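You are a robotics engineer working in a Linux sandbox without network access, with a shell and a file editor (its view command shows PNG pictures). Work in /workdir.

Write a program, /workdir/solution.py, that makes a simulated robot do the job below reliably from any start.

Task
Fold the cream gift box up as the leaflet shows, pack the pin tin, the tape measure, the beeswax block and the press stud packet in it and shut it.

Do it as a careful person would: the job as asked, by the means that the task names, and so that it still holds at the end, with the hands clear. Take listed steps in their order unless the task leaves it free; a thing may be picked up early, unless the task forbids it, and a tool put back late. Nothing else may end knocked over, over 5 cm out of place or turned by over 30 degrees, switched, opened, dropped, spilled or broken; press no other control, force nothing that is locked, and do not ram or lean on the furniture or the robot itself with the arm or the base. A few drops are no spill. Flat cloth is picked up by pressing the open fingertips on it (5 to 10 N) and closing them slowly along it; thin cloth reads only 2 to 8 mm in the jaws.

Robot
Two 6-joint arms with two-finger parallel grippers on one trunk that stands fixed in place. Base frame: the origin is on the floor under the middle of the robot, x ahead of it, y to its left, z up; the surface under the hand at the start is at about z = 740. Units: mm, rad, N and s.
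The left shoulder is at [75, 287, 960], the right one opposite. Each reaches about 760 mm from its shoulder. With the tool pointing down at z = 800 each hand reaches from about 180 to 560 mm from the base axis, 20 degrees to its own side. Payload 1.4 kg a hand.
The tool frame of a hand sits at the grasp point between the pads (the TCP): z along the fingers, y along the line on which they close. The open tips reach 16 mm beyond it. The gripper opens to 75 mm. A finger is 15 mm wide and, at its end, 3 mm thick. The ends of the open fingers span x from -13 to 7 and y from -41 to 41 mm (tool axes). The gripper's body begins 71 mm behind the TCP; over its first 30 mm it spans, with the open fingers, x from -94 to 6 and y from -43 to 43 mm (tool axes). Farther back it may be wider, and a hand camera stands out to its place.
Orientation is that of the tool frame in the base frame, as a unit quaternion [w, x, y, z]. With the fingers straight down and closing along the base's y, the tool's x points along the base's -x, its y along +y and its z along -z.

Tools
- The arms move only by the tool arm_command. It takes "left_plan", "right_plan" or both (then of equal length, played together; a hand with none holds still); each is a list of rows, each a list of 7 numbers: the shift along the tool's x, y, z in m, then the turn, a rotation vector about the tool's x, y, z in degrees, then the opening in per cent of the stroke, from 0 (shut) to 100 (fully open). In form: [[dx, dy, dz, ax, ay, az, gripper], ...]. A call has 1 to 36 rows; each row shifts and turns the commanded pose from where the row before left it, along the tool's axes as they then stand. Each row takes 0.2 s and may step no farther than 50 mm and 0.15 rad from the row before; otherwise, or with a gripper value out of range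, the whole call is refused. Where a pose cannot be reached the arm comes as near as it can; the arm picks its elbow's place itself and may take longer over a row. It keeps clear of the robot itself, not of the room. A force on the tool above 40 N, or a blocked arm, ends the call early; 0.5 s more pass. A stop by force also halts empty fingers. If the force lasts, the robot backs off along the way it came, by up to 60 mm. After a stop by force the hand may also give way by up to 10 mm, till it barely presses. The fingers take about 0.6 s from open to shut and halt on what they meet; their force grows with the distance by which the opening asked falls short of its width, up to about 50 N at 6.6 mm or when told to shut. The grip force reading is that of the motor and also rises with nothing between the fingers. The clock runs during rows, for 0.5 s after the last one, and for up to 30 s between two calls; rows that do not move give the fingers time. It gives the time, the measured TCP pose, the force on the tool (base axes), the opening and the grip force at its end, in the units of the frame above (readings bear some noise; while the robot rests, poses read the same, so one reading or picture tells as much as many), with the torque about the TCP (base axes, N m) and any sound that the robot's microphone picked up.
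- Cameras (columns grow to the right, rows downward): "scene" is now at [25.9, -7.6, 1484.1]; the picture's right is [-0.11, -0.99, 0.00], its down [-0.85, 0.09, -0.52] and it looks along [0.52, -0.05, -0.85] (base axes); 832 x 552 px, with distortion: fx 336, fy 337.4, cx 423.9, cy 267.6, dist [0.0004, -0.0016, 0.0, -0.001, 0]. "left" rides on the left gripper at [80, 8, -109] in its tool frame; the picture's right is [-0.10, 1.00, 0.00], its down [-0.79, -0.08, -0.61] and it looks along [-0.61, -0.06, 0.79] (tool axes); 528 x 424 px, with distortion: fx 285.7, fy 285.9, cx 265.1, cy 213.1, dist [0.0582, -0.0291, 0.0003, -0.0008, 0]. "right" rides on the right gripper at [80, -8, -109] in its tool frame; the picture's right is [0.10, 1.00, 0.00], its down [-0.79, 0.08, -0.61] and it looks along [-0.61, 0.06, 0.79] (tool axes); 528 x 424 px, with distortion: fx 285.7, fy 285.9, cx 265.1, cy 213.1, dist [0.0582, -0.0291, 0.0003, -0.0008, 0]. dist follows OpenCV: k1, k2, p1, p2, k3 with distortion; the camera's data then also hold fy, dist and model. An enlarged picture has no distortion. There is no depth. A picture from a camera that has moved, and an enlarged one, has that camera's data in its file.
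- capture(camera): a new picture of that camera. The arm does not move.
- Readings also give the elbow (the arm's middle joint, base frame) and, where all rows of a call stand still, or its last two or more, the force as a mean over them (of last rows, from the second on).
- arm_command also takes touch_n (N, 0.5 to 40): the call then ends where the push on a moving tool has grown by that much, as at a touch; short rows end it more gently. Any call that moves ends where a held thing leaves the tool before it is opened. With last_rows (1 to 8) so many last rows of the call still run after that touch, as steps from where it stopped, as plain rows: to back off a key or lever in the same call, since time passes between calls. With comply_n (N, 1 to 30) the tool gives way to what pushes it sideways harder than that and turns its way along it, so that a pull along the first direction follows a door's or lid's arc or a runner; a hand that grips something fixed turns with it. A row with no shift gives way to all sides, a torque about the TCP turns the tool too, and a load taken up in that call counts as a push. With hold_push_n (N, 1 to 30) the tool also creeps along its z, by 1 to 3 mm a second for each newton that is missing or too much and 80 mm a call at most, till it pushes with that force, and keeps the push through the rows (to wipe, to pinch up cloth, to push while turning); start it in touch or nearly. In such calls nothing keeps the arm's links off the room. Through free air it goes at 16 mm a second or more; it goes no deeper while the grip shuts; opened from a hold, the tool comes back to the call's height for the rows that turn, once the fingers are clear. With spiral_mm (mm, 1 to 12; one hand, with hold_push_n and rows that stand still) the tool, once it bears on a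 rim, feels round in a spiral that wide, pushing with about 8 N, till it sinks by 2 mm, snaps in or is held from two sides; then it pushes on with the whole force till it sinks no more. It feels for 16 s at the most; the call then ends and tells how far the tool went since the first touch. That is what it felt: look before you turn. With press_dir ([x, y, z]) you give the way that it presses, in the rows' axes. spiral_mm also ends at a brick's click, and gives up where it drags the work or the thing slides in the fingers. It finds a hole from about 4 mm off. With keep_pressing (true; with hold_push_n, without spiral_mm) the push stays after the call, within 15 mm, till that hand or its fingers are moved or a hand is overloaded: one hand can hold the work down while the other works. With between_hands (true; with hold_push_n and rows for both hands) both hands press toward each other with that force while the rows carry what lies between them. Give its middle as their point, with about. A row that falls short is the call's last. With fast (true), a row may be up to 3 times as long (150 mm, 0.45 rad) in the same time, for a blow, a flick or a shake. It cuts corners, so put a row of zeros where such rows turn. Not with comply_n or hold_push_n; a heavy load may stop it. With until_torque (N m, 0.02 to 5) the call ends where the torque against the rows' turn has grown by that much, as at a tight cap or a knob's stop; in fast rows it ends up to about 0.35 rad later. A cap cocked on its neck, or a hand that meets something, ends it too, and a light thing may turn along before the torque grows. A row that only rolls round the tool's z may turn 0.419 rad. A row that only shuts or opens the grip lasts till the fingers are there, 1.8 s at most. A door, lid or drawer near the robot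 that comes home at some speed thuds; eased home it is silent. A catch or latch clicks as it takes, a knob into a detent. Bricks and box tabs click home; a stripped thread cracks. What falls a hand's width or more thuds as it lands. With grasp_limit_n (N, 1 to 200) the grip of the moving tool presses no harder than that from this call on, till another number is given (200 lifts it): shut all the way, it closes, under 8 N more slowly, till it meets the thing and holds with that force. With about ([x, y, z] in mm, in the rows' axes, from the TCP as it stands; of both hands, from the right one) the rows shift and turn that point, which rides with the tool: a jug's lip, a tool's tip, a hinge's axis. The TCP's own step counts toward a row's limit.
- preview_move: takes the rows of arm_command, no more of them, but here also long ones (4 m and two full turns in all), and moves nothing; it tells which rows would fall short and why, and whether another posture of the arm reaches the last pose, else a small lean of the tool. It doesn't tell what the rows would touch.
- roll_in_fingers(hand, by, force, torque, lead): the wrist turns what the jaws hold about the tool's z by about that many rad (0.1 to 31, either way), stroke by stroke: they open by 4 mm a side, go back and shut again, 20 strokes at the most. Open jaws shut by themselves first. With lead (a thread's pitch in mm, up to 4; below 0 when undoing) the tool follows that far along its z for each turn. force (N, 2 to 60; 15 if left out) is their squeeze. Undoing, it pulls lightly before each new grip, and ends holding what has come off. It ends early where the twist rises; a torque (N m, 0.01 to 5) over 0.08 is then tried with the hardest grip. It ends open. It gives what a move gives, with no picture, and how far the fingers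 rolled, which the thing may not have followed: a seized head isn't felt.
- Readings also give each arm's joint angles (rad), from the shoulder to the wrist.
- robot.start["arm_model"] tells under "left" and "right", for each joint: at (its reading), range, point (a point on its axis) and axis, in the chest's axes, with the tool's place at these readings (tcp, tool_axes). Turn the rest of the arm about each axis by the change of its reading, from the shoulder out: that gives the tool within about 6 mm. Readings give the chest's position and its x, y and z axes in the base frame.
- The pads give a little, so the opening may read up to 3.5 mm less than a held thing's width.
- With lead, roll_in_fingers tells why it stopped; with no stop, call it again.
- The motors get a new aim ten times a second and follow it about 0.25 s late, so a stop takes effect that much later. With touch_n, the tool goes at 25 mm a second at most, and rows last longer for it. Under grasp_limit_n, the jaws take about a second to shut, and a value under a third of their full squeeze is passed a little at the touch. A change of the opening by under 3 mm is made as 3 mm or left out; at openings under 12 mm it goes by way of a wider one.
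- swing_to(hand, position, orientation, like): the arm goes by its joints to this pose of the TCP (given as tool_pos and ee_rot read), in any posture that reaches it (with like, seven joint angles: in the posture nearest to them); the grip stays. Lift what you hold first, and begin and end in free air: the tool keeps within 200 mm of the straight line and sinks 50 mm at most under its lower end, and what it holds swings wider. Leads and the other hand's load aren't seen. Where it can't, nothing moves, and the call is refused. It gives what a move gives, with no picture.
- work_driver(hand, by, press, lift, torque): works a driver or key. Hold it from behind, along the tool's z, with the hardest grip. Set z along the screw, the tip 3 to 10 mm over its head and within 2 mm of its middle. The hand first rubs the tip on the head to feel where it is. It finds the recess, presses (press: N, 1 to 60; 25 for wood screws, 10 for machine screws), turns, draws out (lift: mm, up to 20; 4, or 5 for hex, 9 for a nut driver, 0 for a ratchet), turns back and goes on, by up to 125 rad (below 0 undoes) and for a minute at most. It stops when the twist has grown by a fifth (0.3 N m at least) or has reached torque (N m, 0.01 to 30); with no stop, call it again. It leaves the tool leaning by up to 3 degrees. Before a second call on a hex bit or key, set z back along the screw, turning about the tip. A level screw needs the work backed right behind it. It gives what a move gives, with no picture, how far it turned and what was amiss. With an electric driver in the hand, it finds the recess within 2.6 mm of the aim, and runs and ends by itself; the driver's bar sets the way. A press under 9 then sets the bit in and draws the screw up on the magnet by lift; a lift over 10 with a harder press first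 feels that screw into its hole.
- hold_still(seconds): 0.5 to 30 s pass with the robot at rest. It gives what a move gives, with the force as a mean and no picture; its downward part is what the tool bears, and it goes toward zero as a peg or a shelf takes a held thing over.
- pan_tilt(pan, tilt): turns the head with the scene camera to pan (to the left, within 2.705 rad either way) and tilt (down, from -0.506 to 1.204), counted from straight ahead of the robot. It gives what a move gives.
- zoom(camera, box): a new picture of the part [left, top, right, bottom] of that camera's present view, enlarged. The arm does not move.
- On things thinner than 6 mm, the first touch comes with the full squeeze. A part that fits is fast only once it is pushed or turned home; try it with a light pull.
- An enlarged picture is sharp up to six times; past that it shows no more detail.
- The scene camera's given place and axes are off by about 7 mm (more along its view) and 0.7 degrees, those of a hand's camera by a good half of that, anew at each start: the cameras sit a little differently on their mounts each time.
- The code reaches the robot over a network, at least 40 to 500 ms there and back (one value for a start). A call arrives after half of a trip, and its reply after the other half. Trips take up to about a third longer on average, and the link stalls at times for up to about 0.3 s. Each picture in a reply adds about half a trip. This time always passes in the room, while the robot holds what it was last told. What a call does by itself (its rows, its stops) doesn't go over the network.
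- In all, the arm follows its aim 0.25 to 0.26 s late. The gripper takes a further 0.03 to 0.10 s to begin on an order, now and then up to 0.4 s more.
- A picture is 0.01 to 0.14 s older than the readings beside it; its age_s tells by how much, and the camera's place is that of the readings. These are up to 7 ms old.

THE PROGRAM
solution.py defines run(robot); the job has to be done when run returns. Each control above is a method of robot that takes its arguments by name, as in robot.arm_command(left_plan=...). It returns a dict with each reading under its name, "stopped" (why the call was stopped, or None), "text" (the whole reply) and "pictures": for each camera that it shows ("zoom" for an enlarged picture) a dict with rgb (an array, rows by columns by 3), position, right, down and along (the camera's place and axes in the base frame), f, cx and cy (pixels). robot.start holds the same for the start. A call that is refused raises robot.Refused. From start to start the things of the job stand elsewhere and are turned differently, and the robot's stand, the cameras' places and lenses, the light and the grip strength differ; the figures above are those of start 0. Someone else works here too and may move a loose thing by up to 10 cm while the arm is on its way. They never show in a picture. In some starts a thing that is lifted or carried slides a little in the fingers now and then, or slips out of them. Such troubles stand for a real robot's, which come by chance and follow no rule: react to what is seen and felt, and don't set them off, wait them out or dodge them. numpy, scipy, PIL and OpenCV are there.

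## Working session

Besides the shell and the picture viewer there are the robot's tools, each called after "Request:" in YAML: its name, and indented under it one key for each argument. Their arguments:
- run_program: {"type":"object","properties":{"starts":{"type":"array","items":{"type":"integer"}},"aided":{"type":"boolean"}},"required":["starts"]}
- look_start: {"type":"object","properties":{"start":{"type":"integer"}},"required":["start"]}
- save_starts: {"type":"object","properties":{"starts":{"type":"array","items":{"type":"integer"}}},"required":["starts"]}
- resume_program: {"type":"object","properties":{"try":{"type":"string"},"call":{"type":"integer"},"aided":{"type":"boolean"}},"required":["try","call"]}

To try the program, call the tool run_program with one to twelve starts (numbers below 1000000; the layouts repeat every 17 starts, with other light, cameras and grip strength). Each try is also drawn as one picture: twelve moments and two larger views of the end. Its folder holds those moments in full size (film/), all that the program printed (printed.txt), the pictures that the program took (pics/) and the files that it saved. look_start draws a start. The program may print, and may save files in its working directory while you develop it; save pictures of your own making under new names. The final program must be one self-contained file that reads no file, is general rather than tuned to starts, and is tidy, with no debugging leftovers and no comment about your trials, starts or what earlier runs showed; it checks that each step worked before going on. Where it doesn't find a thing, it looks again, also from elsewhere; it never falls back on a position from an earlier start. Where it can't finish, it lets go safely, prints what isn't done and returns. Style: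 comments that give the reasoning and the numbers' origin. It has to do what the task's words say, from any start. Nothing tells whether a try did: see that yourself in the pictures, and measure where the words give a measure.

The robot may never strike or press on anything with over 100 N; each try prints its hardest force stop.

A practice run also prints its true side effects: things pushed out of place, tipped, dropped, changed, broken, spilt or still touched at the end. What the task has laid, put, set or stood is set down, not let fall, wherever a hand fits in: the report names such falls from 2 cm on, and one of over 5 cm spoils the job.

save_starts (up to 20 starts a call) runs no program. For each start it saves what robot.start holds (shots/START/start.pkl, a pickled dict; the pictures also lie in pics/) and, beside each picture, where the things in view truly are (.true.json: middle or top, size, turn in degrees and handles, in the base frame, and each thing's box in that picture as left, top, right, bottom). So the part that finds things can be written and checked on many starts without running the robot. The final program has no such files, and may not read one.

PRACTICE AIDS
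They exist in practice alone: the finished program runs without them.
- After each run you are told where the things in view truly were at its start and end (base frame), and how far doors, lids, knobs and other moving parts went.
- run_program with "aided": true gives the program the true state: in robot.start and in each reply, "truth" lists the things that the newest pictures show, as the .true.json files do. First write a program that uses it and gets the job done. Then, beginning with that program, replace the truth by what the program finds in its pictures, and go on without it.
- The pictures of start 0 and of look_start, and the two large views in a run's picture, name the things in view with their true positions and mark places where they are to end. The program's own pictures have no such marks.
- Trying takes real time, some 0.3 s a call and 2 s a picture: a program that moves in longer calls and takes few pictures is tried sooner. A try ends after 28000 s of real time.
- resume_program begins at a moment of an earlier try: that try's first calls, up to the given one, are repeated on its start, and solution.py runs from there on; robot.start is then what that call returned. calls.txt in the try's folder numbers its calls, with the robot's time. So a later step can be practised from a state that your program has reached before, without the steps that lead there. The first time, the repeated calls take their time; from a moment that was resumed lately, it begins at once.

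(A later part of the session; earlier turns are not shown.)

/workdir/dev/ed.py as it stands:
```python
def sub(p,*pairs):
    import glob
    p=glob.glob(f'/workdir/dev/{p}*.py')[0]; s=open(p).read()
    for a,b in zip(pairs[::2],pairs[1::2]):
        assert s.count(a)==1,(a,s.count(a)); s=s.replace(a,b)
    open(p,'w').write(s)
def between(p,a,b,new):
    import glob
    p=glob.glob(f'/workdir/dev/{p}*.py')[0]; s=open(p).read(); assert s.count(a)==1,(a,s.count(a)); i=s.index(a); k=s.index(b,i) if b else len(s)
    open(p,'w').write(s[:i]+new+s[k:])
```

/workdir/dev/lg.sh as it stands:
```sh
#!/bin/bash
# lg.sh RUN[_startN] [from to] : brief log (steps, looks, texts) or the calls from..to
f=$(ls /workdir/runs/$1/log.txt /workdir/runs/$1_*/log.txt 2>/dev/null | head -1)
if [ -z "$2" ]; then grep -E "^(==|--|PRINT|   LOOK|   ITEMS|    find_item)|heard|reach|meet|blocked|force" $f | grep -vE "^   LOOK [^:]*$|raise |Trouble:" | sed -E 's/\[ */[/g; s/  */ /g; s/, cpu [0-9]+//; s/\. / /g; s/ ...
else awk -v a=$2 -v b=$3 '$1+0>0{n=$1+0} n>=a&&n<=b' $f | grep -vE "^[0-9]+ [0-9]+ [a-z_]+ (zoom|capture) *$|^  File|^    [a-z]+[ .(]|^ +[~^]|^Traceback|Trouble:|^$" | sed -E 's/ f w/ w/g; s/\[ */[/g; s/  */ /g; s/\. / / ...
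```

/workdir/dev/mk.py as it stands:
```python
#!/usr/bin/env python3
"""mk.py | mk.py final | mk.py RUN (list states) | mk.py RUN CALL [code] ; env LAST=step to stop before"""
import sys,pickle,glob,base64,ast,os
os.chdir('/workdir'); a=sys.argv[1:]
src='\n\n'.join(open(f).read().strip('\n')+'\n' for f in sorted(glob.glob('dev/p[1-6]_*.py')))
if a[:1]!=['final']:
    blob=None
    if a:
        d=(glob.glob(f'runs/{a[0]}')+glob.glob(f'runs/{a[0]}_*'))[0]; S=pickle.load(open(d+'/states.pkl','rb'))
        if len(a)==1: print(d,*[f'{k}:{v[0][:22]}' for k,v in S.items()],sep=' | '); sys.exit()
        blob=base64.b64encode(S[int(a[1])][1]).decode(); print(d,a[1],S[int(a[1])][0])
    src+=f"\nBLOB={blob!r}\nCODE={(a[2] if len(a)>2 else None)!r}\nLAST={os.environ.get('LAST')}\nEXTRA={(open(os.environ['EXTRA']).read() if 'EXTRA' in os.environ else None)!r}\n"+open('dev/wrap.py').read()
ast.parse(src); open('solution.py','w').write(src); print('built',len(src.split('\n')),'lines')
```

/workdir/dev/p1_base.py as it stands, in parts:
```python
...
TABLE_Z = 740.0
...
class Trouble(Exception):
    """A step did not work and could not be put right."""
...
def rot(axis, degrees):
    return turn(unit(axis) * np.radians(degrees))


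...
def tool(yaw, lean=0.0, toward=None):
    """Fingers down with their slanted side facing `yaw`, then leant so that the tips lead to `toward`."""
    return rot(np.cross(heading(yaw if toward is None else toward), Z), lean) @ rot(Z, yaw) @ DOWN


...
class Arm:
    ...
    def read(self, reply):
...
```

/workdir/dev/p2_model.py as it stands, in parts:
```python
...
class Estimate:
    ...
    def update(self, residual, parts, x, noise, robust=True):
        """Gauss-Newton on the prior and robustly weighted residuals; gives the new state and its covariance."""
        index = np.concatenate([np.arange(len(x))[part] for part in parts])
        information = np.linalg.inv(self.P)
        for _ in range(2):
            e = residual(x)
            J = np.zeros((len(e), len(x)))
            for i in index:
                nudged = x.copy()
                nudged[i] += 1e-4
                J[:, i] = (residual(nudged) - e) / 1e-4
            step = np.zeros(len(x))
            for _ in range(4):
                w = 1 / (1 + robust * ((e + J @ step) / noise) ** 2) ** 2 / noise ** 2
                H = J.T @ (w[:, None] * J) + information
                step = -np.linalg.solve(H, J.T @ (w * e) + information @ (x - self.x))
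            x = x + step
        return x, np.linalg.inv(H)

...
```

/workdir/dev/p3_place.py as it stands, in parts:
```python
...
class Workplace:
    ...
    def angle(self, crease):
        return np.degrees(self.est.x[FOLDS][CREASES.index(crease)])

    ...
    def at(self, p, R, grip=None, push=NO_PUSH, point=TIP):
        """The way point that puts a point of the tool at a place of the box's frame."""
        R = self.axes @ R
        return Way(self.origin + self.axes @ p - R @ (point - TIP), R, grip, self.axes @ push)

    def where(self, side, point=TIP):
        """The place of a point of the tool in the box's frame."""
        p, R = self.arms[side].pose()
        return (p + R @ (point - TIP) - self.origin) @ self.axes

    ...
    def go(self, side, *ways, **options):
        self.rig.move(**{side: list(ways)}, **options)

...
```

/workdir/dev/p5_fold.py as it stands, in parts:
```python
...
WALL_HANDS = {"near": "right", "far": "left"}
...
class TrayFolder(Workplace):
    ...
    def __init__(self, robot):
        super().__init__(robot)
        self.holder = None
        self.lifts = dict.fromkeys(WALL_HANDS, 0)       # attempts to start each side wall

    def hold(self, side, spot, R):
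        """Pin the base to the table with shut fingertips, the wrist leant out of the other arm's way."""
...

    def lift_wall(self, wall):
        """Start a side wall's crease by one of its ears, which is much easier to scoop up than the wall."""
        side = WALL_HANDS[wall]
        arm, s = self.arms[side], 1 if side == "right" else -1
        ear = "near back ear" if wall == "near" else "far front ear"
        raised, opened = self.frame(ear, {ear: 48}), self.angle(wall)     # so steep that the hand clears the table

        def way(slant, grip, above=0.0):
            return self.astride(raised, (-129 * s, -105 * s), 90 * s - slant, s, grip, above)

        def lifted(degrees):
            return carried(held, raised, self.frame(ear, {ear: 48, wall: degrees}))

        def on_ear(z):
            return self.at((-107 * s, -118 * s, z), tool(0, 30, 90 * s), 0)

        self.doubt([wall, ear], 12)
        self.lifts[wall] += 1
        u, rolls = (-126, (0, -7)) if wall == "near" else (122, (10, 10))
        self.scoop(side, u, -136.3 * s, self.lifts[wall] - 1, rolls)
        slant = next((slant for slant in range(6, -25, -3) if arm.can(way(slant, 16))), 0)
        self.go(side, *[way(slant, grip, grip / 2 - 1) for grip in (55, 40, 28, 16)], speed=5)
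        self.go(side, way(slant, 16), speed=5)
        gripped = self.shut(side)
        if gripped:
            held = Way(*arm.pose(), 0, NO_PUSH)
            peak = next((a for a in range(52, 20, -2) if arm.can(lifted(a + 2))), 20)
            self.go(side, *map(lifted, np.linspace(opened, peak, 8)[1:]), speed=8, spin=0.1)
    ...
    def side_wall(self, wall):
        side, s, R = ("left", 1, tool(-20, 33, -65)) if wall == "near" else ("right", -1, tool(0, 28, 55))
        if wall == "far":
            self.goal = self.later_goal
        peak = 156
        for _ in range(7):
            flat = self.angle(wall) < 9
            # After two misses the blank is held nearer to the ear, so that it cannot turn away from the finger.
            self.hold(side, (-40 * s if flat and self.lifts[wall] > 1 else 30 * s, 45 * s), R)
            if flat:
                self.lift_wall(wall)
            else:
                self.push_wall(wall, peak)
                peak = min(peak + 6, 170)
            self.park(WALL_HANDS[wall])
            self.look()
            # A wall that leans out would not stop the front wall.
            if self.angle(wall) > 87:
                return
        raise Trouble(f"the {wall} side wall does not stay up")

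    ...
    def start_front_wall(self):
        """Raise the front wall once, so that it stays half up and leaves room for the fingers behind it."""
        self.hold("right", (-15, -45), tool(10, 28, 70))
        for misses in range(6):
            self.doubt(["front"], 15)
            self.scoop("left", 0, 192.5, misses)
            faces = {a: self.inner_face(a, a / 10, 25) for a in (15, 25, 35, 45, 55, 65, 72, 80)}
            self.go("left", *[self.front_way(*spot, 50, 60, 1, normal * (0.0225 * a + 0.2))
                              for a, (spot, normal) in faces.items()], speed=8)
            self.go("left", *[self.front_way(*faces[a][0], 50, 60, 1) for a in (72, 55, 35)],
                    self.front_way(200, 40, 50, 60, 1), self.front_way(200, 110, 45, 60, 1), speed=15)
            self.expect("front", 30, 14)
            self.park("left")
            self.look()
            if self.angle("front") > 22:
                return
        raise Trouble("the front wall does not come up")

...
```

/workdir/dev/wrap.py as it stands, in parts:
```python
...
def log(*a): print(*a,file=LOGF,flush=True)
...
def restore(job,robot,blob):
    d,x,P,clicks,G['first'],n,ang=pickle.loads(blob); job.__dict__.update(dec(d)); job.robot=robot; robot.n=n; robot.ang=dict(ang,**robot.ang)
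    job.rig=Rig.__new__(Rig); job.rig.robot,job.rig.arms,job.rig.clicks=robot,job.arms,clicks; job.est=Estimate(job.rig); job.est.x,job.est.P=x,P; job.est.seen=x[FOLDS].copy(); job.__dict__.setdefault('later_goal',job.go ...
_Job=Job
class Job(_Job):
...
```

```bash
cd /workdir; cat > /tmp/x1.py <<'E'
def scoop(self, side, u, edge, misses, rolls=(0, 0)):
        arm, s = self.arms[side], 1 if side == "right" else -1
        pad, table = np.array([6.0 * (rolls[0] > 0), -30.0 * s, 16.0]), 0.0

        def way(beyond, z, lean=7):
            R = tool(0, lean, 90 * s) @ rot(Y, -np.interp(lean, [7, 30], rolls))
            return self.at((u, edge + s * beyond, table + z), R, 60, point=pad)

        self.go(side, way(-14, 80))
        give = arm.give(self.axes @ Y) @ self.axes
        beyond, sag = 4 + 2.7 * give[1], 0.5 * s * give[2] / give[1]
        log('beyond',beyond,'sag',sag)
        strokes, deeper = 0, 0.0
        for _ in range(8):
            self.go(side, way(-9, 10), way(-8, 5), speed=8, settle=True)
            self.go(side, way(-6, -7), speed=2)
            table = np.clip(self.where(side, pad)[2], -4.5, table + 1)
            self.go(side, way(0, -3 - deeper), way(10, -2 - deeper), way(beyond, (beyond - 10) * sag - 1 - deeper),
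                    speed=3)
            if s * (self.where(side, pad)[1] - edge) < beyond / 2:
                strokes += 1
                if strokes == 4:
                    break
                for z in (3,6,9,12): self.go(side, way(beyond, z + beyond * sag), speed=1.5, rest=0)
                self.go(side, way(0, 12), way(-8, 12), speed=4, rest=0)
            else:       # the pad has ridden over the edge
                deeper += 1.5
                self.go(side, way(0, 3), way(-8, 5), speed=3, rest=0)
        higher = min(beyond, 15) * sag -3
        for far, z, lean in ((beyond, 4, 15), (beyond, 7, 30), (beyond, 9, 45), (beyond + 7, 10, 50), (32, 12, 50)):
            self.go(side, way(far, z + higher, lean), speed=1.5, spin=0.08, rest=0)
Job.scoop=scoop
E
LAST=8 EXTRA=/tmp/x1.py python3 dev/mk.py 081_start4264 260 'job.scoop("left",122,136.3,0,(10,10))'
```

```text
runs/081_start4264 260 lift_wall
built 2076 lines
```

Request:
resume_program:
  try: "081_start4264"
  call: 260
  aided: true

```text
start 4264: the program ran to its end; ended at 592 s after 45 calls; force stops 0; side effects: kit box is still touched; kit box left front ear is still touched; picture: runs/084_start4264/film.png
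truly, at the start (base frame, mm): cream gift box middle [483.0, -303.0, 741.0], turned 168.0 degrees; pin tin middle [528.0, 36.0, 749.0], turned 21.0 degrees; cream gift box inside top [483.0, -304.0, 742.0], turned 168.0 degrees; tape measure middle [499.0, 123.0, 750.0], turned -104.0 degrees; beeswax block middle [403.0, 155.0, 749.0], turned 100.0 degrees; press stud packet middle [610.0, 56.0, 749.0], turned 31.0 degrees; cream gift box right front ear middle [385.0, -173.0, 741.0], turned to -0.0 degrees (shut 90.0, open 0.0); cream gift box right side middle [363.0, -277.0, 741.0], turned to 0.0 degrees (shut 90.0, open 0.0); cream gift box front wall middle [506.0, -198.0, 741.0], turned to -0.0 degrees (shut 90.0, open 0.0); cream gift box wall top middle [512.0, -169.0, 741.0], turned to -0.0 degrees (shut 90.0, open 0.0); cream gift box inner wall middle [518.0, -140.0, 741.0], turned to -0.0 degrees (shut 90.0, open 0.0); cream gift box right back ear middle [341.0, -382.0, 741.0], turned to 0.0 degrees (shut 90.0, open 0.0); cream gift box back wall middle [461.0, -408.0, 741.0], turned to -0.0 degrees (shut 90.0, open 0.0); cream gift box left front ear middle [626.0, -224.0, 741.0], turned to -0.0 degrees (shut 90.0, open 0.0); cream gift box left side middle [604.0, -328.0, 741.0], turned to 0.0 degrees (shut 90.0, open 0.0); cream gift box right lid wing middle [327.0, -489.0, 741.0], turned to 0.0 degrees (shut 90.0, open 0.0)
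truly, at the end (base frame, mm): cream gift box middle [385.0, -110.0, 741.0], turned -171.0 degrees; pin tin middle [332.0, 212.0, 749.0], turned 18.0 degrees; cream gift box inside top [385.0, -111.0, 742.0], turned -171.0 degrees; tape measure middle [501.0, 157.0, 750.0], turned -108.0 degrees; beeswax block middle [431.0, 205.0, 749.0], turned 165.0 degrees; press stud packet middle [546.0, 223.0, 749.0], turned 81.0 degrees; cream gift box left front ear middle [492.0, 10.0, 756.0], turned to 31.2 degrees (shut 90.0, open 0.0); cream gift box back wall middle [401.0, -216.0, 741.0], turned to 0.0 degrees (shut 90.0, open 0.0); cream gift box left back ear middle [523.0, -197.0, 741.0], turned to 0.0 degrees (shut 90.0, open 0.0); cream gift box left side middle [507.0, -91.0, 741.0], turned to 0.0 degrees (shut 90.0, open 0.0); cream gift box front wall middle [369.0, -4.0, 741.0], turned to 0.4 degrees (shut 90.0, open 0.0); cream gift box right side middle [292.0, -124.0, 769.0], turned to 92.7 degrees (shut 90.0, open 0.0); cream gift box wall top middle [365.0, 25.0, 741.0], turned to 0.2 degrees (shut 90.0, open 0.0); cream gift box right back ear middle [296.0, -229.0, 769.0], turned to -23.1 degrees (shut 90.0, open 0.0); cream gift box inner wall middle [360.0, 55.0, 742.0], turned to 0.0 degrees (shut 90.0, open 0.0); cream gift box lid middle [417.0, -318.0, 741.0], turned to -0.0 degrees (shut 90.0, open 0.0)
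truly, parts that move: cream gift box right front ear turns from 90 (shut) to 0 (open) degrees: -0 at the start, -50.5 to -0 on the way, -27.2 at the end; cream gift box right side turns from 90 (shut) to 0 (open) degrees: 0 at the start, -0.3 to 155.1 on the way, 92.7 at the end; cream gift box front wall turns from 90 (shut) to 0 (open) degrees: -0 at the start, -0 to 0.9 on the way, 0.4 at the end; cream gift box wall top turns from 90 (shut) to 0 (open) degrees: -0 at the start, -0 to 0.2 on the way, 0.2 at the end; cream gift box inner wall turns from 90 (shut) to 0 (open) degrees: -0 at the start, -0 to -0 on the way, 0 at the end; cream gift box right back ear turns from 90 (shut) to 0 (open) degrees: 0 at the start, -50.9 to 47.6 on the way, -23.1 at the end; cream gift box back wall turns from 90 (shut) to 0 (open) degrees: -0 at the start, -2.6 to -0 on the way, 0 at the end; cream gift box left front ear turns from 90 (shut) to 0 (open) degrees: -0 at the start, -0 to 31.2 on the way, 31.2 at the end
The box is folded, packed and shut.
calls 305 t 592 cpu 1
```

```bash
cd /workdir; ls runs | tail -5; W=120 dev/lg.sh 084_start4264 260 310 | cut -c1-100; grep beyond runs/084_start4264/log.txt; git -C /workdir status 2>/dev/null | head -2; grep -n "def table_colour" -A8 dev/p2_model.py
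```

```text
081_start4260
081_start4262
081_start4263
081_start4264
084_start4264
261 scoop L[131 116 91] e[2.7 -4.5 5.8] w59.9 
beyond 22.940873288673068 sag 0.12580235807132378
262 scoop L[132 114 11] e[4 -0.7 1.5] w59.9 
263 scoop L[131 113 11] e[3.4 -1.3 1.7] w59.9 
264 scoop L[131 113 12] e[3.1 -1.7 1.8] w59.9 
265 scoop L[131 113 12] e[3.1 -1.7 1.9] w59.9 
266 scoop L[133 109 3] e[5.1 -3.5 5.3] w59.9 
267 scoop L[133 106 4] e[5 21.8 0.4] w60.2 ffe=3
268 scoop L[133 105 10] e[5.4 21.4 1.2] w60.2 ffe=9
269 scoop L[133 105 10] e[5.5 21.1 -1.2] w60.2 
270 scoop L[134 104 14] e[5.6 20.5 -1.1] w60.2 ffe=12
271 scoop L[134 104 15] e[5.8 20.1 -2.7] w60.2 ffe=14
272 scoop L[128 112 13] e[0.4 -2.4 -2.1] w59.9 ffe=-0
273 scoop L[130 111 10] e[2.3 -4 1.9] w59.9 
274 scoop L[127 113 9] e[-1.3 -1.6 1 ] w59.9 
275 scoop L[131 112 14] e[3 -2.8 6 ] w59.9 
276 scoop L[130 114 8] e[1.8 -0.6 0.7] w59.9 
277 scoop L[130 113 3] e[2.4 0 6.9] w60.2 
278 scoop L[130 105 1] e[2.4 21.5 -2.2] w60.2 
279 scoop L[131 105 6] e[3 21.2 -1.9] w60.2 ffe=5
280 scoop L[131 104 10] e[3 20.6 -0.9] w60.2 ffe=9
281 scoop L[131 104 12] e[3.2 20.4 -2.2] w60.2 ffe=11
282 scoop L[131 103 17] e[3.2 19.2 0.1] w60.2 ffe=16
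283 scoop L[127 116 14] e[-1 1.4 -0.6] w59.9 ffe=1
284 scoop L[132 112 11] e[3.9 -2.7 3.4] w59.9 
285 scoop L[127 116 6] e[-1 1 -1.4] w59.9 
286 scoop L[127 117 6] e[-0.7 2 -1.6] w59.9 
287 scoop L[129 115 6] e[0.7 0.8 -1.2] w59.9 
288 scoop L[128 114 2] e[0.6 1.5 7 ] w60.2 
289 scoop L[130 105 1] e[2.4 21 -1.9] w60.2 
290 scoop L[130 105 2] e[2.5 20.9 -6.6] w60.2 
291 scoop L[131 105 5] e[2.7 20.8 -6.3] w60.2 ffe=5
292 scoop L[131 104 9] e[2.6 20.5 -5.7] w60.2 ffe=8
293 scoop L[131 104 13] e[3 19.8 -4.6] w60.2 ffe=12
294 scoop L[126 115 15] e[-2.4 -0 0.1] w59.9 ffe=2
295 scoop L[129 112 12] e[1 -2.9 5 ] w59.9 
296 scoop L[128 113 9] e[-0.1 -1.8 1.4] w59.9 
297 scoop L[122 120 3] e[-6.2 5.1 -4.9] w59.9 
298 scoop L[124 119 4] e[-3.4 4 -2.9] w59.9 
299 scoop L[129 114 2] e[0.8 1.5 6.9] w60.2 
300 scoop L[129 105 1] e[1.5 20.8 -2 ] w60.2 
301 scoop L[129 104 5] e[0.8 19.1 -4 ] w60.2 
302 scoop L[130 106 13] e[1.7 18.1 -6.6] w60.2 
303 scoop L[128 99 22] e[-0 6.2 -5.2] w60.2 ffe=17
304 scoop L[129 89 28] e[1.1 1.3 -2.3] w59.9 ffe=26
305 scoop L[130 85 32] e[2.2 -0.6 -0.5] w59.9 ffe=30
PRINT The box is folded, packed and shut.
beyond 22.940873288673068 sag 0.12580235807132378
120:def table_colour(picture):
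121-    """The log colour of the blue table: the bluest large thing at its height within 0.7 m ahead of the robot."""
122-    rgb, eye = picture["rgb"], np.array(picture["position"])
123-    down, right = (np.moveaxis(np.indices(rgb.shape[:2]), 0, -1) - [picture["cy"], picture["cx"]]).reshape(-1, 2).T
124-    rays = np.c_[right, down, np.full(len(down), picture["f"])] @ [picture[k] for k in ("right", "down", "along")]
125-    ahead = eye[0] + rays[:, 0] * (TABLE_Z - eye[2]) / np.minimum(rays[:, 2], -1e-3)
126-    log = np.log(cv2.GaussianBlur(rgb.astype(np.float32), (0, 0), 2) + 6).reshape(-1, 3)[ahead < 700]
127-    log = log[log[:, 2] > np.percentile(log[:, 2], 25)]     # dark pixels have no telling colour
128-    blueness = log[:, 2] - log[:, 0]
```

```bash
cd /workdir; cat > /tmp/x1.py <<'E'
def scoop(self, side, u, edge, misses, rolls=(0, 0)):
        arm, s = self.arms[side], 1 if side == "right" else -1
        pad, table = np.array([6.0 * (rolls[0] > 0), -30.0 * s, 16.0]), 0.0

        def way(beyond, z, lean=7):
            R = tool(0, lean, 90 * s) @ rot(Y, -np.interp(lean, [7, 30], rolls))
            return self.at((u, edge + s * beyond, table + z), R, 60, point=pad)

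        def caught():
            return s * (self.where(side, pad)[1] - edge) < beyond / 2 + 2

        self.go(side, way(-14, 80))
        give = arm.give(self.axes @ Y) @ self.axes
        beyond, sag = 4 + 2.7 * give[1], 0.5 * s * give[2] / give[1]
        log('beyond',beyond,'sag',sag)
        raised, deeper = 0, 0.0
        for _ in range(6):
            self.go(side, way(-9, 10), way(-8, 5), speed=8, settle=True)
            self.go(side, way(-6, -7), speed=2)
            table = np.clip(self.where(side, pad)[2], -4.5, table + 1)
            self.go(side, way(0, -3 - deeper), way(10, -2 - deeper), way(beyond, (beyond - 10) * sag - 1 - deeper),
                    speed=3)
            if not caught():
                deeper += 1.5
            elif raised:
                break
            else:
                self.go(side, way(beyond, 12 + beyond * sag), way(beyond + 4, 24 + beyond * sag), speed=3, rest=0)
                raised = caught()
            self.go(side, way(0, 24), way(-10, 22), speed=6, rest=0)
        higher = min(beyond, 15) * sag -3
        for far, z, lean in ((beyond, 4, 15), (beyond, 7, 30), (beyond, 9, 45), (beyond + 7, 10, 50), (32, 12, 50)):
            self.go(side, way(far, z + higher, lean), speed=1.5, spin=0.08, rest=0)
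Job.scoop=scoop
E
LAST=8 EXTRA=/tmp/x1.py python3 dev/mk.py 081_start4264 260 'job.scoop("left",122,136.3,0,(10,10))'
```

```text
runs/081_start4264 260 lift_wall
built 2076 lines
```

Request:
resume_program:
  try: "081_start4264"
  call: 260
  aided: true

```text
start 4264: the program ran to its end; ended at 553 s after 20 calls; force stops 0; side effects: kit box is still touched; kit box left front ear is still touched; picture: runs/085_start4264/film.png
truly, at the start (base frame, mm): cream gift box middle [483.0, -303.0, 741.0], turned 168.0 degrees; pin tin middle [528.0, 36.0, 749.0], turned 21.0 degrees; cream gift box inside top [483.0, -304.0, 742.0], turned 168.0 degrees; tape measure middle [499.0, 123.0, 750.0], turned -104.0 degrees; beeswax block middle [403.0, 155.0, 749.0], turned 100.0 degrees; press stud packet middle [610.0, 56.0, 749.0], turned 31.0 degrees; cream gift box right front ear middle [385.0, -173.0, 741.0], turned to -0.0 degrees (shut 90.0, open 0.0); cream gift box right side middle [363.0, -277.0, 741.0], turned to 0.0 degrees (shut 90.0, open 0.0); cream gift box front wall middle [506.0, -198.0, 741.0], turned to -0.0 degrees (shut 90.0, open 0.0); cream gift box wall top middle [512.0, -169.0, 741.0], turned to -0.0 degrees (shut 90.0, open 0.0); cream gift box inner wall middle [518.0, -140.0, 741.0], turned to -0.0 degrees (shut 90.0, open 0.0); cream gift box right back ear middle [341.0, -382.0, 741.0], turned to 0.0 degrees (shut 90.0, open 0.0); cream gift box back wall middle [461.0, -408.0, 741.0], turned to -0.0 degrees (shut 90.0, open 0.0); cream gift box left front ear middle [626.0, -224.0, 741.0], turned to -0.0 degrees (shut 90.0, open 0.0); cream gift box left side middle [604.0, -328.0, 741.0], turned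 to 0.0 degrees (shut 90.0, open 0.0); cream gift box right lid wing middle [327.0, -489.0, 741.0], turned to 0.0 degrees (shut 90.0, open 0.0)
truly, at the end (base frame, mm): cream gift box middle [385.0, -110.0, 741.0], turned -171.0 degrees; pin tin middle [332.0, 212.0, 749.0], turned 18.0 degrees; cream gift box inside top [385.0, -111.0, 742.0], turned -171.0 degrees; tape measure middle [501.0, 157.0, 750.0], turned -108.0 degrees; beeswax block middle [431.0, 205.0, 749.0], turned 165.0 degrees; press stud packet middle [546.0, 223.0, 749.0], turned 81.0 degrees; cream gift box left front ear middle [491.0, 10.0, 757.0], turned to 32.1 degrees (shut 90.0, open 0.0); cream gift box back wall middle [402.0, -215.0, 741.0], turned to 0.0 degrees (shut 90.0, open 0.0); cream gift box left back ear middle [523.0, -196.0, 741.0], turned to 0.0 degrees (shut 90.0, open 0.0); cream gift box left side middle [507.0, -90.0, 741.0], turned to 0.1 degrees (shut 90.0, open 0.0); cream gift box front wall middle [368.0, -4.0, 741.0], turned to 0.4 degrees (shut 90.0, open 0.0); cream gift box right side middle [292.0, -124.0, 769.0], turned to 92.7 degrees (shut 90.0, open 0.0); cream gift box wall top middle [364.0, 26.0, 741.0], turned to 0.2 degrees (shut 90.0, open 0.0); cream gift box right back ear middle [296.0, -229.0, 769.0], turned to -23.1 degrees (shut 90.0, open 0.0); cream gift box inner wall middle [359.0, 55.0, 742.0], turned to 0.0 degrees (shut 90.0, open 0.0); cream gift box lid middle [418.0, -318.0, 741.0], turned to -0.0 degrees (shut 90.0, open 0.0)
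truly, parts that move: cream gift box right front ear turns from 90 (shut) to 0 (open) degrees: -0 at the start, -0 to -0 on the way, -0 at the end; cream gift box right side turns from 90 (shut) to 0 (open) degrees: 0 at the start, 0 to 92.7 on the way, 92.7 at the end; cream gift box front wall turns from 90 (shut) to 0 (open) degrees: -0 at the start, -0 to 0.4 on the way, 0.4 at the end; cream gift box wall top turns from 90 (shut) to 0 (open) degrees: -0 at the start, -0 to 0.2 on the way, 0.2 at the end; cream gift box inner wall turns from 90 (shut) to 0 (open) degrees: -0 at the start, -0 to -0 on the way, 0 at the end; cream gift box right back ear turns from 90 (shut) to 0 (open) degrees: 0 at the start, -23.1 to 0 on the way, -23.1 at the end; cream gift box back wall turns from 90 (shut) to 0 (open) degrees: -0 at the start, -0 to -0 on the way, 0 at the end; cream gift box left front ear turns from 90 (shut) to 0 (open) degrees: -0 at the start, -0 to 32.1 on the way, 32.1 at the end
The box is folded, packed and shut.
calls 280 t 553 cpu 1
```

```bash
cd /workdir; r=$(ls runs | tail -1); echo $r; W=120 dev/lg.sh $r 260 310 | cut -c1-100
```

```text
085_start4264
261 scoop L[131 116 91] e[2.7 -4.5 5.8] w59.9 
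beyond 22.940873288673068 sag 0.12580235807132378
262 scoop L[132 114 11] e[3.9 -0.8 1.3] w59.9 
263 scoop L[131 113 11] e[3.5 -1.4 1.5] w59.9 
264 scoop L[131 113 11] e[3.4 -1.4 1.6] w59.9 
265 scoop L[131 113 11] e[3.4 -1.5 1.7] w59.9 
266 scoop L[133 109 3] e[5.3 -3.8 5.5] w59.9 
267 scoop L[133 106 3] e[5.3 22 -0 ] w60.2 ffe=3
268 scoop L[134 101 24] e[6 21.3 -5.4] w60.2 ffe=23
269 scoop L[130 115 23] e[2 -2.1 -2.1] w59.9 ffe=6
270 scoop L[132 112 11] e[4.2 -2.8 3.2] w59.9 
271 scoop L[132 110 10] e[3.9 -4.5 2.5] w59.9 
272 scoop L[128 113 10] e[0.4 -1.4 1.7] w59.9 
273 scoop L[128 112 10] e[-0.1 -2.2 1.8] w59.9 
274 scoop L[131 110 3] e[2.8 -2.9 7.1] w60.2 
275 scoop L[132 104 6] e[4.4 20.4 2.7] w60.2 ffe=11
276 scoop L[132 104 5] e[3.6 19.1 -4.4] w60.2 ffe=6
277 scoop L[130 100 14] e[1.8 11.9 -6.1] w60.2 ffe=15
278 scoop L[127 95 24] e[-0.5 1.7 -3.7] w59.9 ffe=22
279 scoop L[129 89 29] e[1.5 1.1 -1.5] w59.9 ffe=27
280 scoop L[132 86 33] e[4.2 0.2 0.7] w59.9 ffe=32
PRINT The box is folded, packed and shut.
```

```bash
cd /workdir; cat > /tmp/e.py <<'E'
exec(open('/workdir/dev/ed.py').read())
between('p5','    def scoop(self','    def lift_wall','''    def scoop(self, side, u, edge, rolls=(0, 0)):
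        """Get a fingertip under an edge of the blank that lies flat on the table.

        The pad is pressed against the cut edge and raised, and friction takes the edge along, so that it stays
        some millimetres up. In a second stroke the finger lies down under it. `rolls` tilt the hand sideways,
        upright and lying down, where the reach or the robot's stand asks for that.
        """
        arm, s = self.arms[side], 1 if side == "right" else -1
        pad, table = np.array([6.0 * (rolls[0] > 0), -30.0 * s, 16.0]), 0.0

        def way(beyond, z, lean=7):
            R = tool(0, lean, 90 * s) @ rot(Y, -np.interp(lean, [7, 30], rolls))
            return self.at((u, edge + s * beyond, table + z), R, 60, point=pad)

        def held_back():
            return s * (self.where(side, pad)[1] - edge) < beyond / 2 + 4 * (arm.way.p[2] > TABLE_Z + 20)

        self.go(side, way(-14, 80))
        # The soft arm is sent so far beyond the edge that it presses with 2.7 N, and its sag is made up for.
        give = arm.give(self.axes @ Y) @ self.axes
        beyond, sag = 4 + 2.7 * give[1], 0.5 * s * give[2] / give[1]
        raised, deeper = False, 0.0
        for _ in range(6):
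            self.go(side, way(-9, 10), way(-8, 5), speed=8, settle=True)
            self.go(side, way(-6, -7), speed=2)
            # That felt for the table, which is not there where the blank overhangs it.
            table = np.clip(self.where(side, pad)[2], -4.5, table + 1)
            self.go(side, way(0, -3 - deeper), way(10, -2 - deeper), way(beyond, (beyond - 10) * sag - 1 - deeper),
                    speed=3)
            if not held_back():     # the pad has ridden over the edge
                deeper += 1.5
            elif raised:
                break
            else:       # under about 15 degrees a crease springs back fully
                self.go(side, way(beyond, 12 + beyond * sag), way(beyond + 4, 24 + beyond * sag), speed=3, rest=0)
                raised = held_back()
            self.go(side, way(0, 24), way(-10, 22), speed=6, rest=0)
        else:
            raise Trouble("the fingertip does not catch the blank's edge")
        for far, z, lean in ((beyond, 1, 15), (beyond, 4, 30), (beyond, 6, 45), (beyond + 7, 8, 50), (32, 12, 50)):
            self.go(side, way(far, z + min(beyond, 15) * sag, lean), speed=1.5, spin=0.08, rest=0)

''')
sub('p5','''        self.lifts = dict.fromkeys(WALL_HANDS, 0)       # attempts to start each side wall
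''','','''        self.lifts[wall] += 1
''','','self.scoop(side, u, -136.3 * s, self.lifts[wall] - 1, rolls)','self.scoop(side, u, -136.3 * s, rolls)',
'''            flat = self.angle(wall) < 9
            # After two misses the blank is held nearer to the ear, so that it cannot turn away from the finger.
            self.hold(side, (-40 * s if flat and self.lifts[wall] > 1 else 30 * s, 45 * s), R)
            if flat:
''','''            self.hold(side, (30 * s, 45 * s), R)
            if self.angle(wall) < 9:
''','for misses in range(6):','for _ in range(4):','self.scoop("left", 0, 192.5, misses)','self.scoop("left", 0, 192.5)')
E
python3 /tmp/e.py; sed -i "s/; job.__dict__.setdefault('lifts',dict.fromkeys(WALL_HANDS,0))//" dev/wrap.py
n=$(grep -m1 "STEP 4" runs/081_start4252/log.txt | grep -o 'call [0-9]*' | cut -c6-); echo $n; W=170 dev/lg.sh 081_start4252 $n $((n+75))
```

```text
68
 ITEMS press[543 233]174 s0.97 d[-2 -6] pin[463 183]0 s0.81 d[2 -5] beeswax[279 199]12 s0.87 d[-1 -6] tape[369 199]0 s0.87 d[1 -6]
== STEP 4 slide the box there (call 68, cpu 9)
69 slide_blank R[0 -41 111] e[0.2 -0.7 1.2] w0.0 
 LOOK [369.4 -194.5 -37.6] d[-3.6 -3.5 -0.6]
71 slide_blank R[-1 -41 10] e[-0.8 -0.9 0.3] w0.0 
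72 slide_blank R[-1 -42 0] e[-1.1 -1.4 -2.5] f[0 0 -5] w0.0 
73 drag R[-21 -24 2] e[-5.8 -7.1 -0.4] f[-1.2 2.2 -5 ] w0.0 
74 drag R[-28 8 1] e[-2.2 -4.5 -0.6] f[-0.6 2.4 -5 ] w0.0 
75 drag R[-43 38 2] e[-2.6 0.9 -0.4] f[-1.3 2.1 -5 ] w0.0 
76 drag R[-43 36 1] e[-3 1.4 -1.2] f[-0.1 -2.5 -5 ] w0.0 
 LOOK [382.9 -127.5 -36.5] d[-3.1 -4.5 -0.5]
78 slide_blank R[-15 -25 112] e[-1.7 0.3 0.8] w0.0 
79 slide_blank R[143 -334 219] e[0.2 -1.2 -1.3] w74.8 
 LOOK [382.8 -127.4 -36.4] d[-3.2 -3.4 -0.4]
81 slide_blank L[-1 51 110] e[-1.1 -3.6 -0.4] w0.0 R[1 -211 109] e[1.4 -0.9 -1 ] w0.0 
 LOOK [382.8 -127.5 -36.5] d[-3.2 -3.5 -0.5]
83 slide_blank L[0 52 11] e[0.1 -3.3 0.5] w0.0 R[-1 -211 8] e[-0.9 -0.9 -1.6] w0.0 
84 slide_blank L[-1 53 9] e[-0.6 -2.1 -0.8] w0.0 R[0 -210 9] e[0 -0.4 -0.7] w0.0 
85 slide_blank L[0 55 10] e[-0.3 0.1 -0.1] w0.0 
86 slide_blank L[-5 56 0] e[-4.9 1.3 -2.3] f[0 0 -5] w0.0 R[-2 -212 0] e[-1.5 -1.7 -1.5] f[0 0 -5] w0.0 
87 drag L[-12 56 -1] e[2.4 -1 -2.7] f[-2.5 0.3 -5 ] w0.0 R[37 -203 0] e[11.8 4.3 -1.5] f[2.5 0.4 -5 ] w0.0 
88 drag L[-30 59 -1] e[-5.5 1.2 -2.5] f[-2.5 0.2 -5 ] w0.0 R[57 -196 0] e[12.5 6.6 -1.8] f[2.4 0.6 -5 ] w0.0 
89 drag L[-34 54 0] e[-4.4 -2.6 -2 ] f[-1.4 -2.1 -5 ] w0.0 R[78 -188 0] e[11.3 5.5 -2.2] f[2.3 0.9 -5 ] w0.0 
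90 drag L[-44 57 0] e[-7.6 1 -2.5] f[-2.5 0.5 -5 ] w0.0 R[93 -176 3] e[4.1 2.9 1 ] f[2.1 1.4 -5 ] w0.0 
91 drag L[-50 49 0] e[-7.4 -3.3 -1.9] f[-1.5 -2 -5 ] w0.0 R[124 -152 2] e[8.5 6.2 -0.2] f[2 1.5 -5 ] w0.0 
92 drag L[-57 51 0] e[-8.5 -0.2 -2.4] f[-2.5 0 -5 ] w0.0 R[136 -136 1] e[2.7 3.1 -1.1] f[1.7 1.8 -5 ] w0.0 
93 drag L[-44 40 2] e[3 -10.1 -0.5] f[1.4 -1.5 -5 ] w0.0 R[142 -135 1] e[4.9 2.4 -1 ] f[2.3 1 -5 ] w0.0 
94 drag L[-55 51 0] e[-1.4 -4.5 -2.5] f[-1.9 1.6 -5 ] w0.0 R[140 -134 1] e[3.5 2.6 -1.2] f[-0.1 1.3 -5 ] w0.0 
 LOOK [370.3 -115.8 -23.2] d[-2.7 -3.8 -0.2]
96 drag L[-34 52 0] e[-3.1 -2.9 -1.8] f[-2.4 -0.7 -5 ] w0.0 R[145 -148 -1] e[3.2 2.8 -2.6] f[1.9 1.6 -5 ] w0.0 
97 drag L[-33 53 0] e[-0.3 -1.9 -2.3] f[-1 0.7 -5 ] w0.0 R[152 -138 -2] e[-6.2 -5.1 -3.7] f[1.7 1.8 -5 ] w0.0 
98 drag L[-41 49 0] e[-3 -3.2 -1.9] f[-2.2 -1.1 -5 ] w0.0 R[160 -127 -3] e[-20.1 -18.8 -4.9] f[1.6 1.9 -5 ] w0.0 
99 drag L[-46 38 0] e[-6.5 -11.4 -1.5] f[-0.8 -1.7 -5 ] w0.0 R[178 -100 -3] e[-25.9 -24.5 -5.2] f[1.6 2 -5 ] w0.0 
100 drag L[-40 61 0] e[-0.1 10.4 -2.1] f[0.9 2.3 -5 ] w0.0 R[197 -68 -3] e[-19.5 -21.2 -5.3] f[1.4 2.1 -5 ] w0.0 
101 drag L[-44 37 0] e[-1.8 -3 -1.8] f[-0.6 -2.4 -5 ] w0.0 R[200 -64 -3] e[-16.2 -18.5 -5.2] f[1.9 1.6 -5 ] w0.0 
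102 drag L[-43 42 0] e[-0.5 -1.9 -2.1] f[-0.1 2.5 -5 ] w0.0 R[202 -64 -3] e[-14.2 -18.6 -4.9] f[1.8 0.4 -5 ] w0.0 
 LOOK [360.4 -120 -19.2] d[-2.6 -4 -0.2]
104 drag L[-33 53 0] e[0.5 1.4 -1.5] f[-1.4 -0.2 -5 ] w0.0 R[204 -68 -3] e[-10.3 -21.8 -4.8] f[0.9 2.3 -5 ] w0.0 
105 drag L[-41 43 1] e[-5.4 -7.2 -1.4] f[-1.5 -1.7 -5 ] w0.0 R[222 -14 -3] e[-6.1 -6.3 -4.6] f[0.9 2.3 -5 ] w0.0 
106 drag L[-24 70 1] e[8.5 15.7 -1.5] f[1.4 2 -5 ] w0.0 R[222 -13 -2] e[-10.9 -25.6 -4.2] f[0.7 2.4 -5 ] w0.0 
107 drag L[-46 35 1] e[-6.2 -5.6 -1.4] f[-1.2 -2.2 -5 ] w0.0 R[225 14 -3] e[-13.8 -34.4 -4.6] f[0.5 2.5 -5 ] w0.0 
108 drag L[-33 52 0] e[0.5 5.1 -2.1] f[1.7 1.9 -5 ] w0.0 R[229 39 -2] e[-13.7 -41.4 -4.5] f[0.3 2.5 -5 ] w0.0 
109 drag L[-39 44 0] e[-2.9 0.4 -1.7] f[-1.1 -2.2 -5 ] w0.0 R[230 39 -2] e[-13.4 -41.3 -4.4] f[0.2 2.5 -5 ] w0.0 
110 drag L[-34 48 0] e[0.6 3.2 -1.9] f[1.7 1.8 -5 ] w0.0 R[230 39 -2] e[-13.2 -41 -4.3] f[0.2 2.5 -5 ] w0.0 
111 drag L[-34 48 0] e[1.9 4.1 -1.6] f[-2 -1.4 -5 ] w0.0 R[230 39 -2] e[-13.2 -41.1 -4.3] f[0.1 2.5 -5 ] w0.0 
 LOOK [359.8 -123.1 -19.1] d[-2.2 -3.1 -0.1]
113 slide_blank L[-34 55 109] e[0.1 3.8 -1.3] w0.0 R[231 37 101] e[1.8 -5.2 -6.1] w0.0 
114 slide_blank L[-196 466 219] e[-2.9 -0 -1.5] w74.5 R[59 -358 220] e[-1 -1.3 0.2] w74.8 
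 LOOK [359.7 -122.8 -19 ] d[-2.3 -2.8 0 ]
116 slide_blank L[-3 55 111] e[-2.8 -0 1 ] w0.0 R[0 -211 109] e[-0 -1.4 -1.1] w0.0 
 LOOK [359.9 -122.8 -19 ] d[-2.1 -2.8 -0 ]
118 slide_blank L[0 53 10] e[0.1 -1.7 0.2] w0.0 R[-1 -212 10] e[-1.2 -1.8 0.3] w0.0 
119 slide_blank L[0 55 7] e[-0.3 0 -2.6] w0.0 R[1 -212 10] e[1.1 -1.6 -0.1] w0.0 
120 slide_blank L[-1 55 7] e[-0.8 0.1 -2.9] w0.0 R[-3 -212 9] e[-3.2 -1.9 -0.6] w0.0 
121 slide_blank L[-3 56 9] e[-2.4 1.1 -1.3] w0.0 R[-1 -210 11] e[-0.6 -0.1 1 ] w0.0 
122 slide_blank L[-7 58 0] e[-6.7 3.1 -2.4] f[0 0 -5] w0.0 R[-1 -210 0] e[-1.4 -0.1 -1.8] f[0 0 -5] w0.0 
123 drag L[-15 66 0] e[-5.4 4.7 -2.4] f[-1.6 1.9 -5 ] w0.0 R[40 -201 0] e[16.5 4.2 -2.2] f[2.5 0.5 -5 ] w0.0 
124 drag L[0 51 3] e[8.7 -8.9 1.1] f[1.9 -1.6 -5 ] w0.0 R[59 -194 0] e[21 7 -2.2] f[2.4 0.8 -5 ] w0.0 
125 drag L[-26 73 0] e[-8.3 4 -2.2] f[-1.8 1.7 -5 ] w0.0 R[66 -188 3] e[10.6 6.3 1.1] f[2.4 0.8 -5 ] w0.0 
126 drag L[-9 61 0] e[3.6 -4 -1.5] f[2.1 -1.4 -5 ] w0.0 R[94 -179 2] e[11.9 5.4 0.4] f[2.4 0.8 -5 ] w0.0 
127 drag L[-28 73 0] e[-9.6 4.3 -2.3] f[-2.1 1.3 -5 ] w0.0 R[111 -165 1] e[6.4 5.6 -0.9] f[2.2 1.2 -5 ] w0.0 
128 drag L[-8 60 1] e[4.4 -4.8 -1.2] f[2.1 -1.3 -5 ] w0.0 R[118 -172 1] e[9.7 -1.6 -0.7] f[2.5 0 -5 ] w0.0 
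129 drag L[-24 71 0] e[-5.8 1.9 -1.8] f[-2.1 1.4 -5 ] w0.0 R[112 -163 1] e[4.2 3 -1.1] f[-0.3 2.5 -5 ] w0.0 
130 drag L[-5 58 2] e[9 -8.8 -0.1] f[2.1 -1.4 -5 ] w0.0 R[121 -171 1] e[10 -3.4 -1 ] f[2.4 -0.8 -5 ] w0.0 
 LOOK [356.9 -107.6 -13.9] d[-2.1 -2.6 -0.9]
132 drag L[10 44 0] e[2 -0.9 -2.1] f[1.4 1.2 -5 ] w0.0 R[146 -175 0] e[8 6.7 -2.3] f[2.2 1.2 -5 ] w0.0 
133 drag L[10 46 0] e[1.5 -1 -2.2] f[-0.3 1.5 -5 ] w0.0 R[166 -162 -1] e[8 7.5 -2.9] f[2.2 1.2 -5 ] w0.0 
134 drag L[10 45 0] e[-0.1 -2.6 -2.3] f[1.1 0.8 -5 ] w0.0 R[184 -148 -2] e[4.8 6.5 -3.9] f[2 1.5 -5 ] w0.0 
135 drag L[17 50 0] e[3.9 1.3 -2.3] f[2.2 1.2 -5 ] w0.0 R[191 -140 -3] e[-10.3 -4.7 -4.9] f[1.9 1.6 -5 ] w0.0 
136 drag L[12 46 0] e[1.6 -0.2 -1.6] f[-1.8 -1.7 -5 ] w0.0 R[196 -134 -3] e[-14.4 -5.6 -4.9] f[2.1 1.4 -5 ] w0.0 
137 drag L[12 47 0] e[0.9 -0.1 -1.9] f[0.8 0.2 -5 ] w0.0 R[200 -132 -3] e[-16.3 -6.8 -5.1] f[2.2 1.1 -5 ] w0.0 
138 drag L[12 46 0] e[0.2 -0.1 -2.1] f[0.9 -0.1 -5 ] w0.0 R[203 -132 -3] e[-17.8 -8 -5.2] f[2.2 1.2 -5 ] w0.0 
 LOOK [361.9 -106 -13.6] d[-2.1 -3 -0.6]
140 drag L[8 44 0] e[-0.4 -0.5 -2.1] f[0.5 0.7 -5 ] w0.0 R[205 -118 -3] e[-10.2 -4 -4.9] f[1.6 1.9 -5 ] w0.0 
141 drag L[8 44 0] e[-1 -1 -2.3] f[0.7 0.7 -5 ] w0.0 R[218 -102 -3] e[-19.1 -13 -5.4] f[1.7 1.8 -5 ] w0.0 
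142 drag L[9 44 0] e[-1.6 -1.2 -2.3] f[1.1 0.5 -5 ] w0.0 R[244 -70 -3] e[-14.6 -10.6 -4.9] f[1.5 2 -5 ] w0.0 
143 drag L[9 45 0] e[-2.2 -0.3 -2.4] f[1.3 -0.1 -5 ] w0.0 R[245 -68 -3] e[-25.4 -33.8 -5.1] f[1 2.3 -5 ] w0.0 
```

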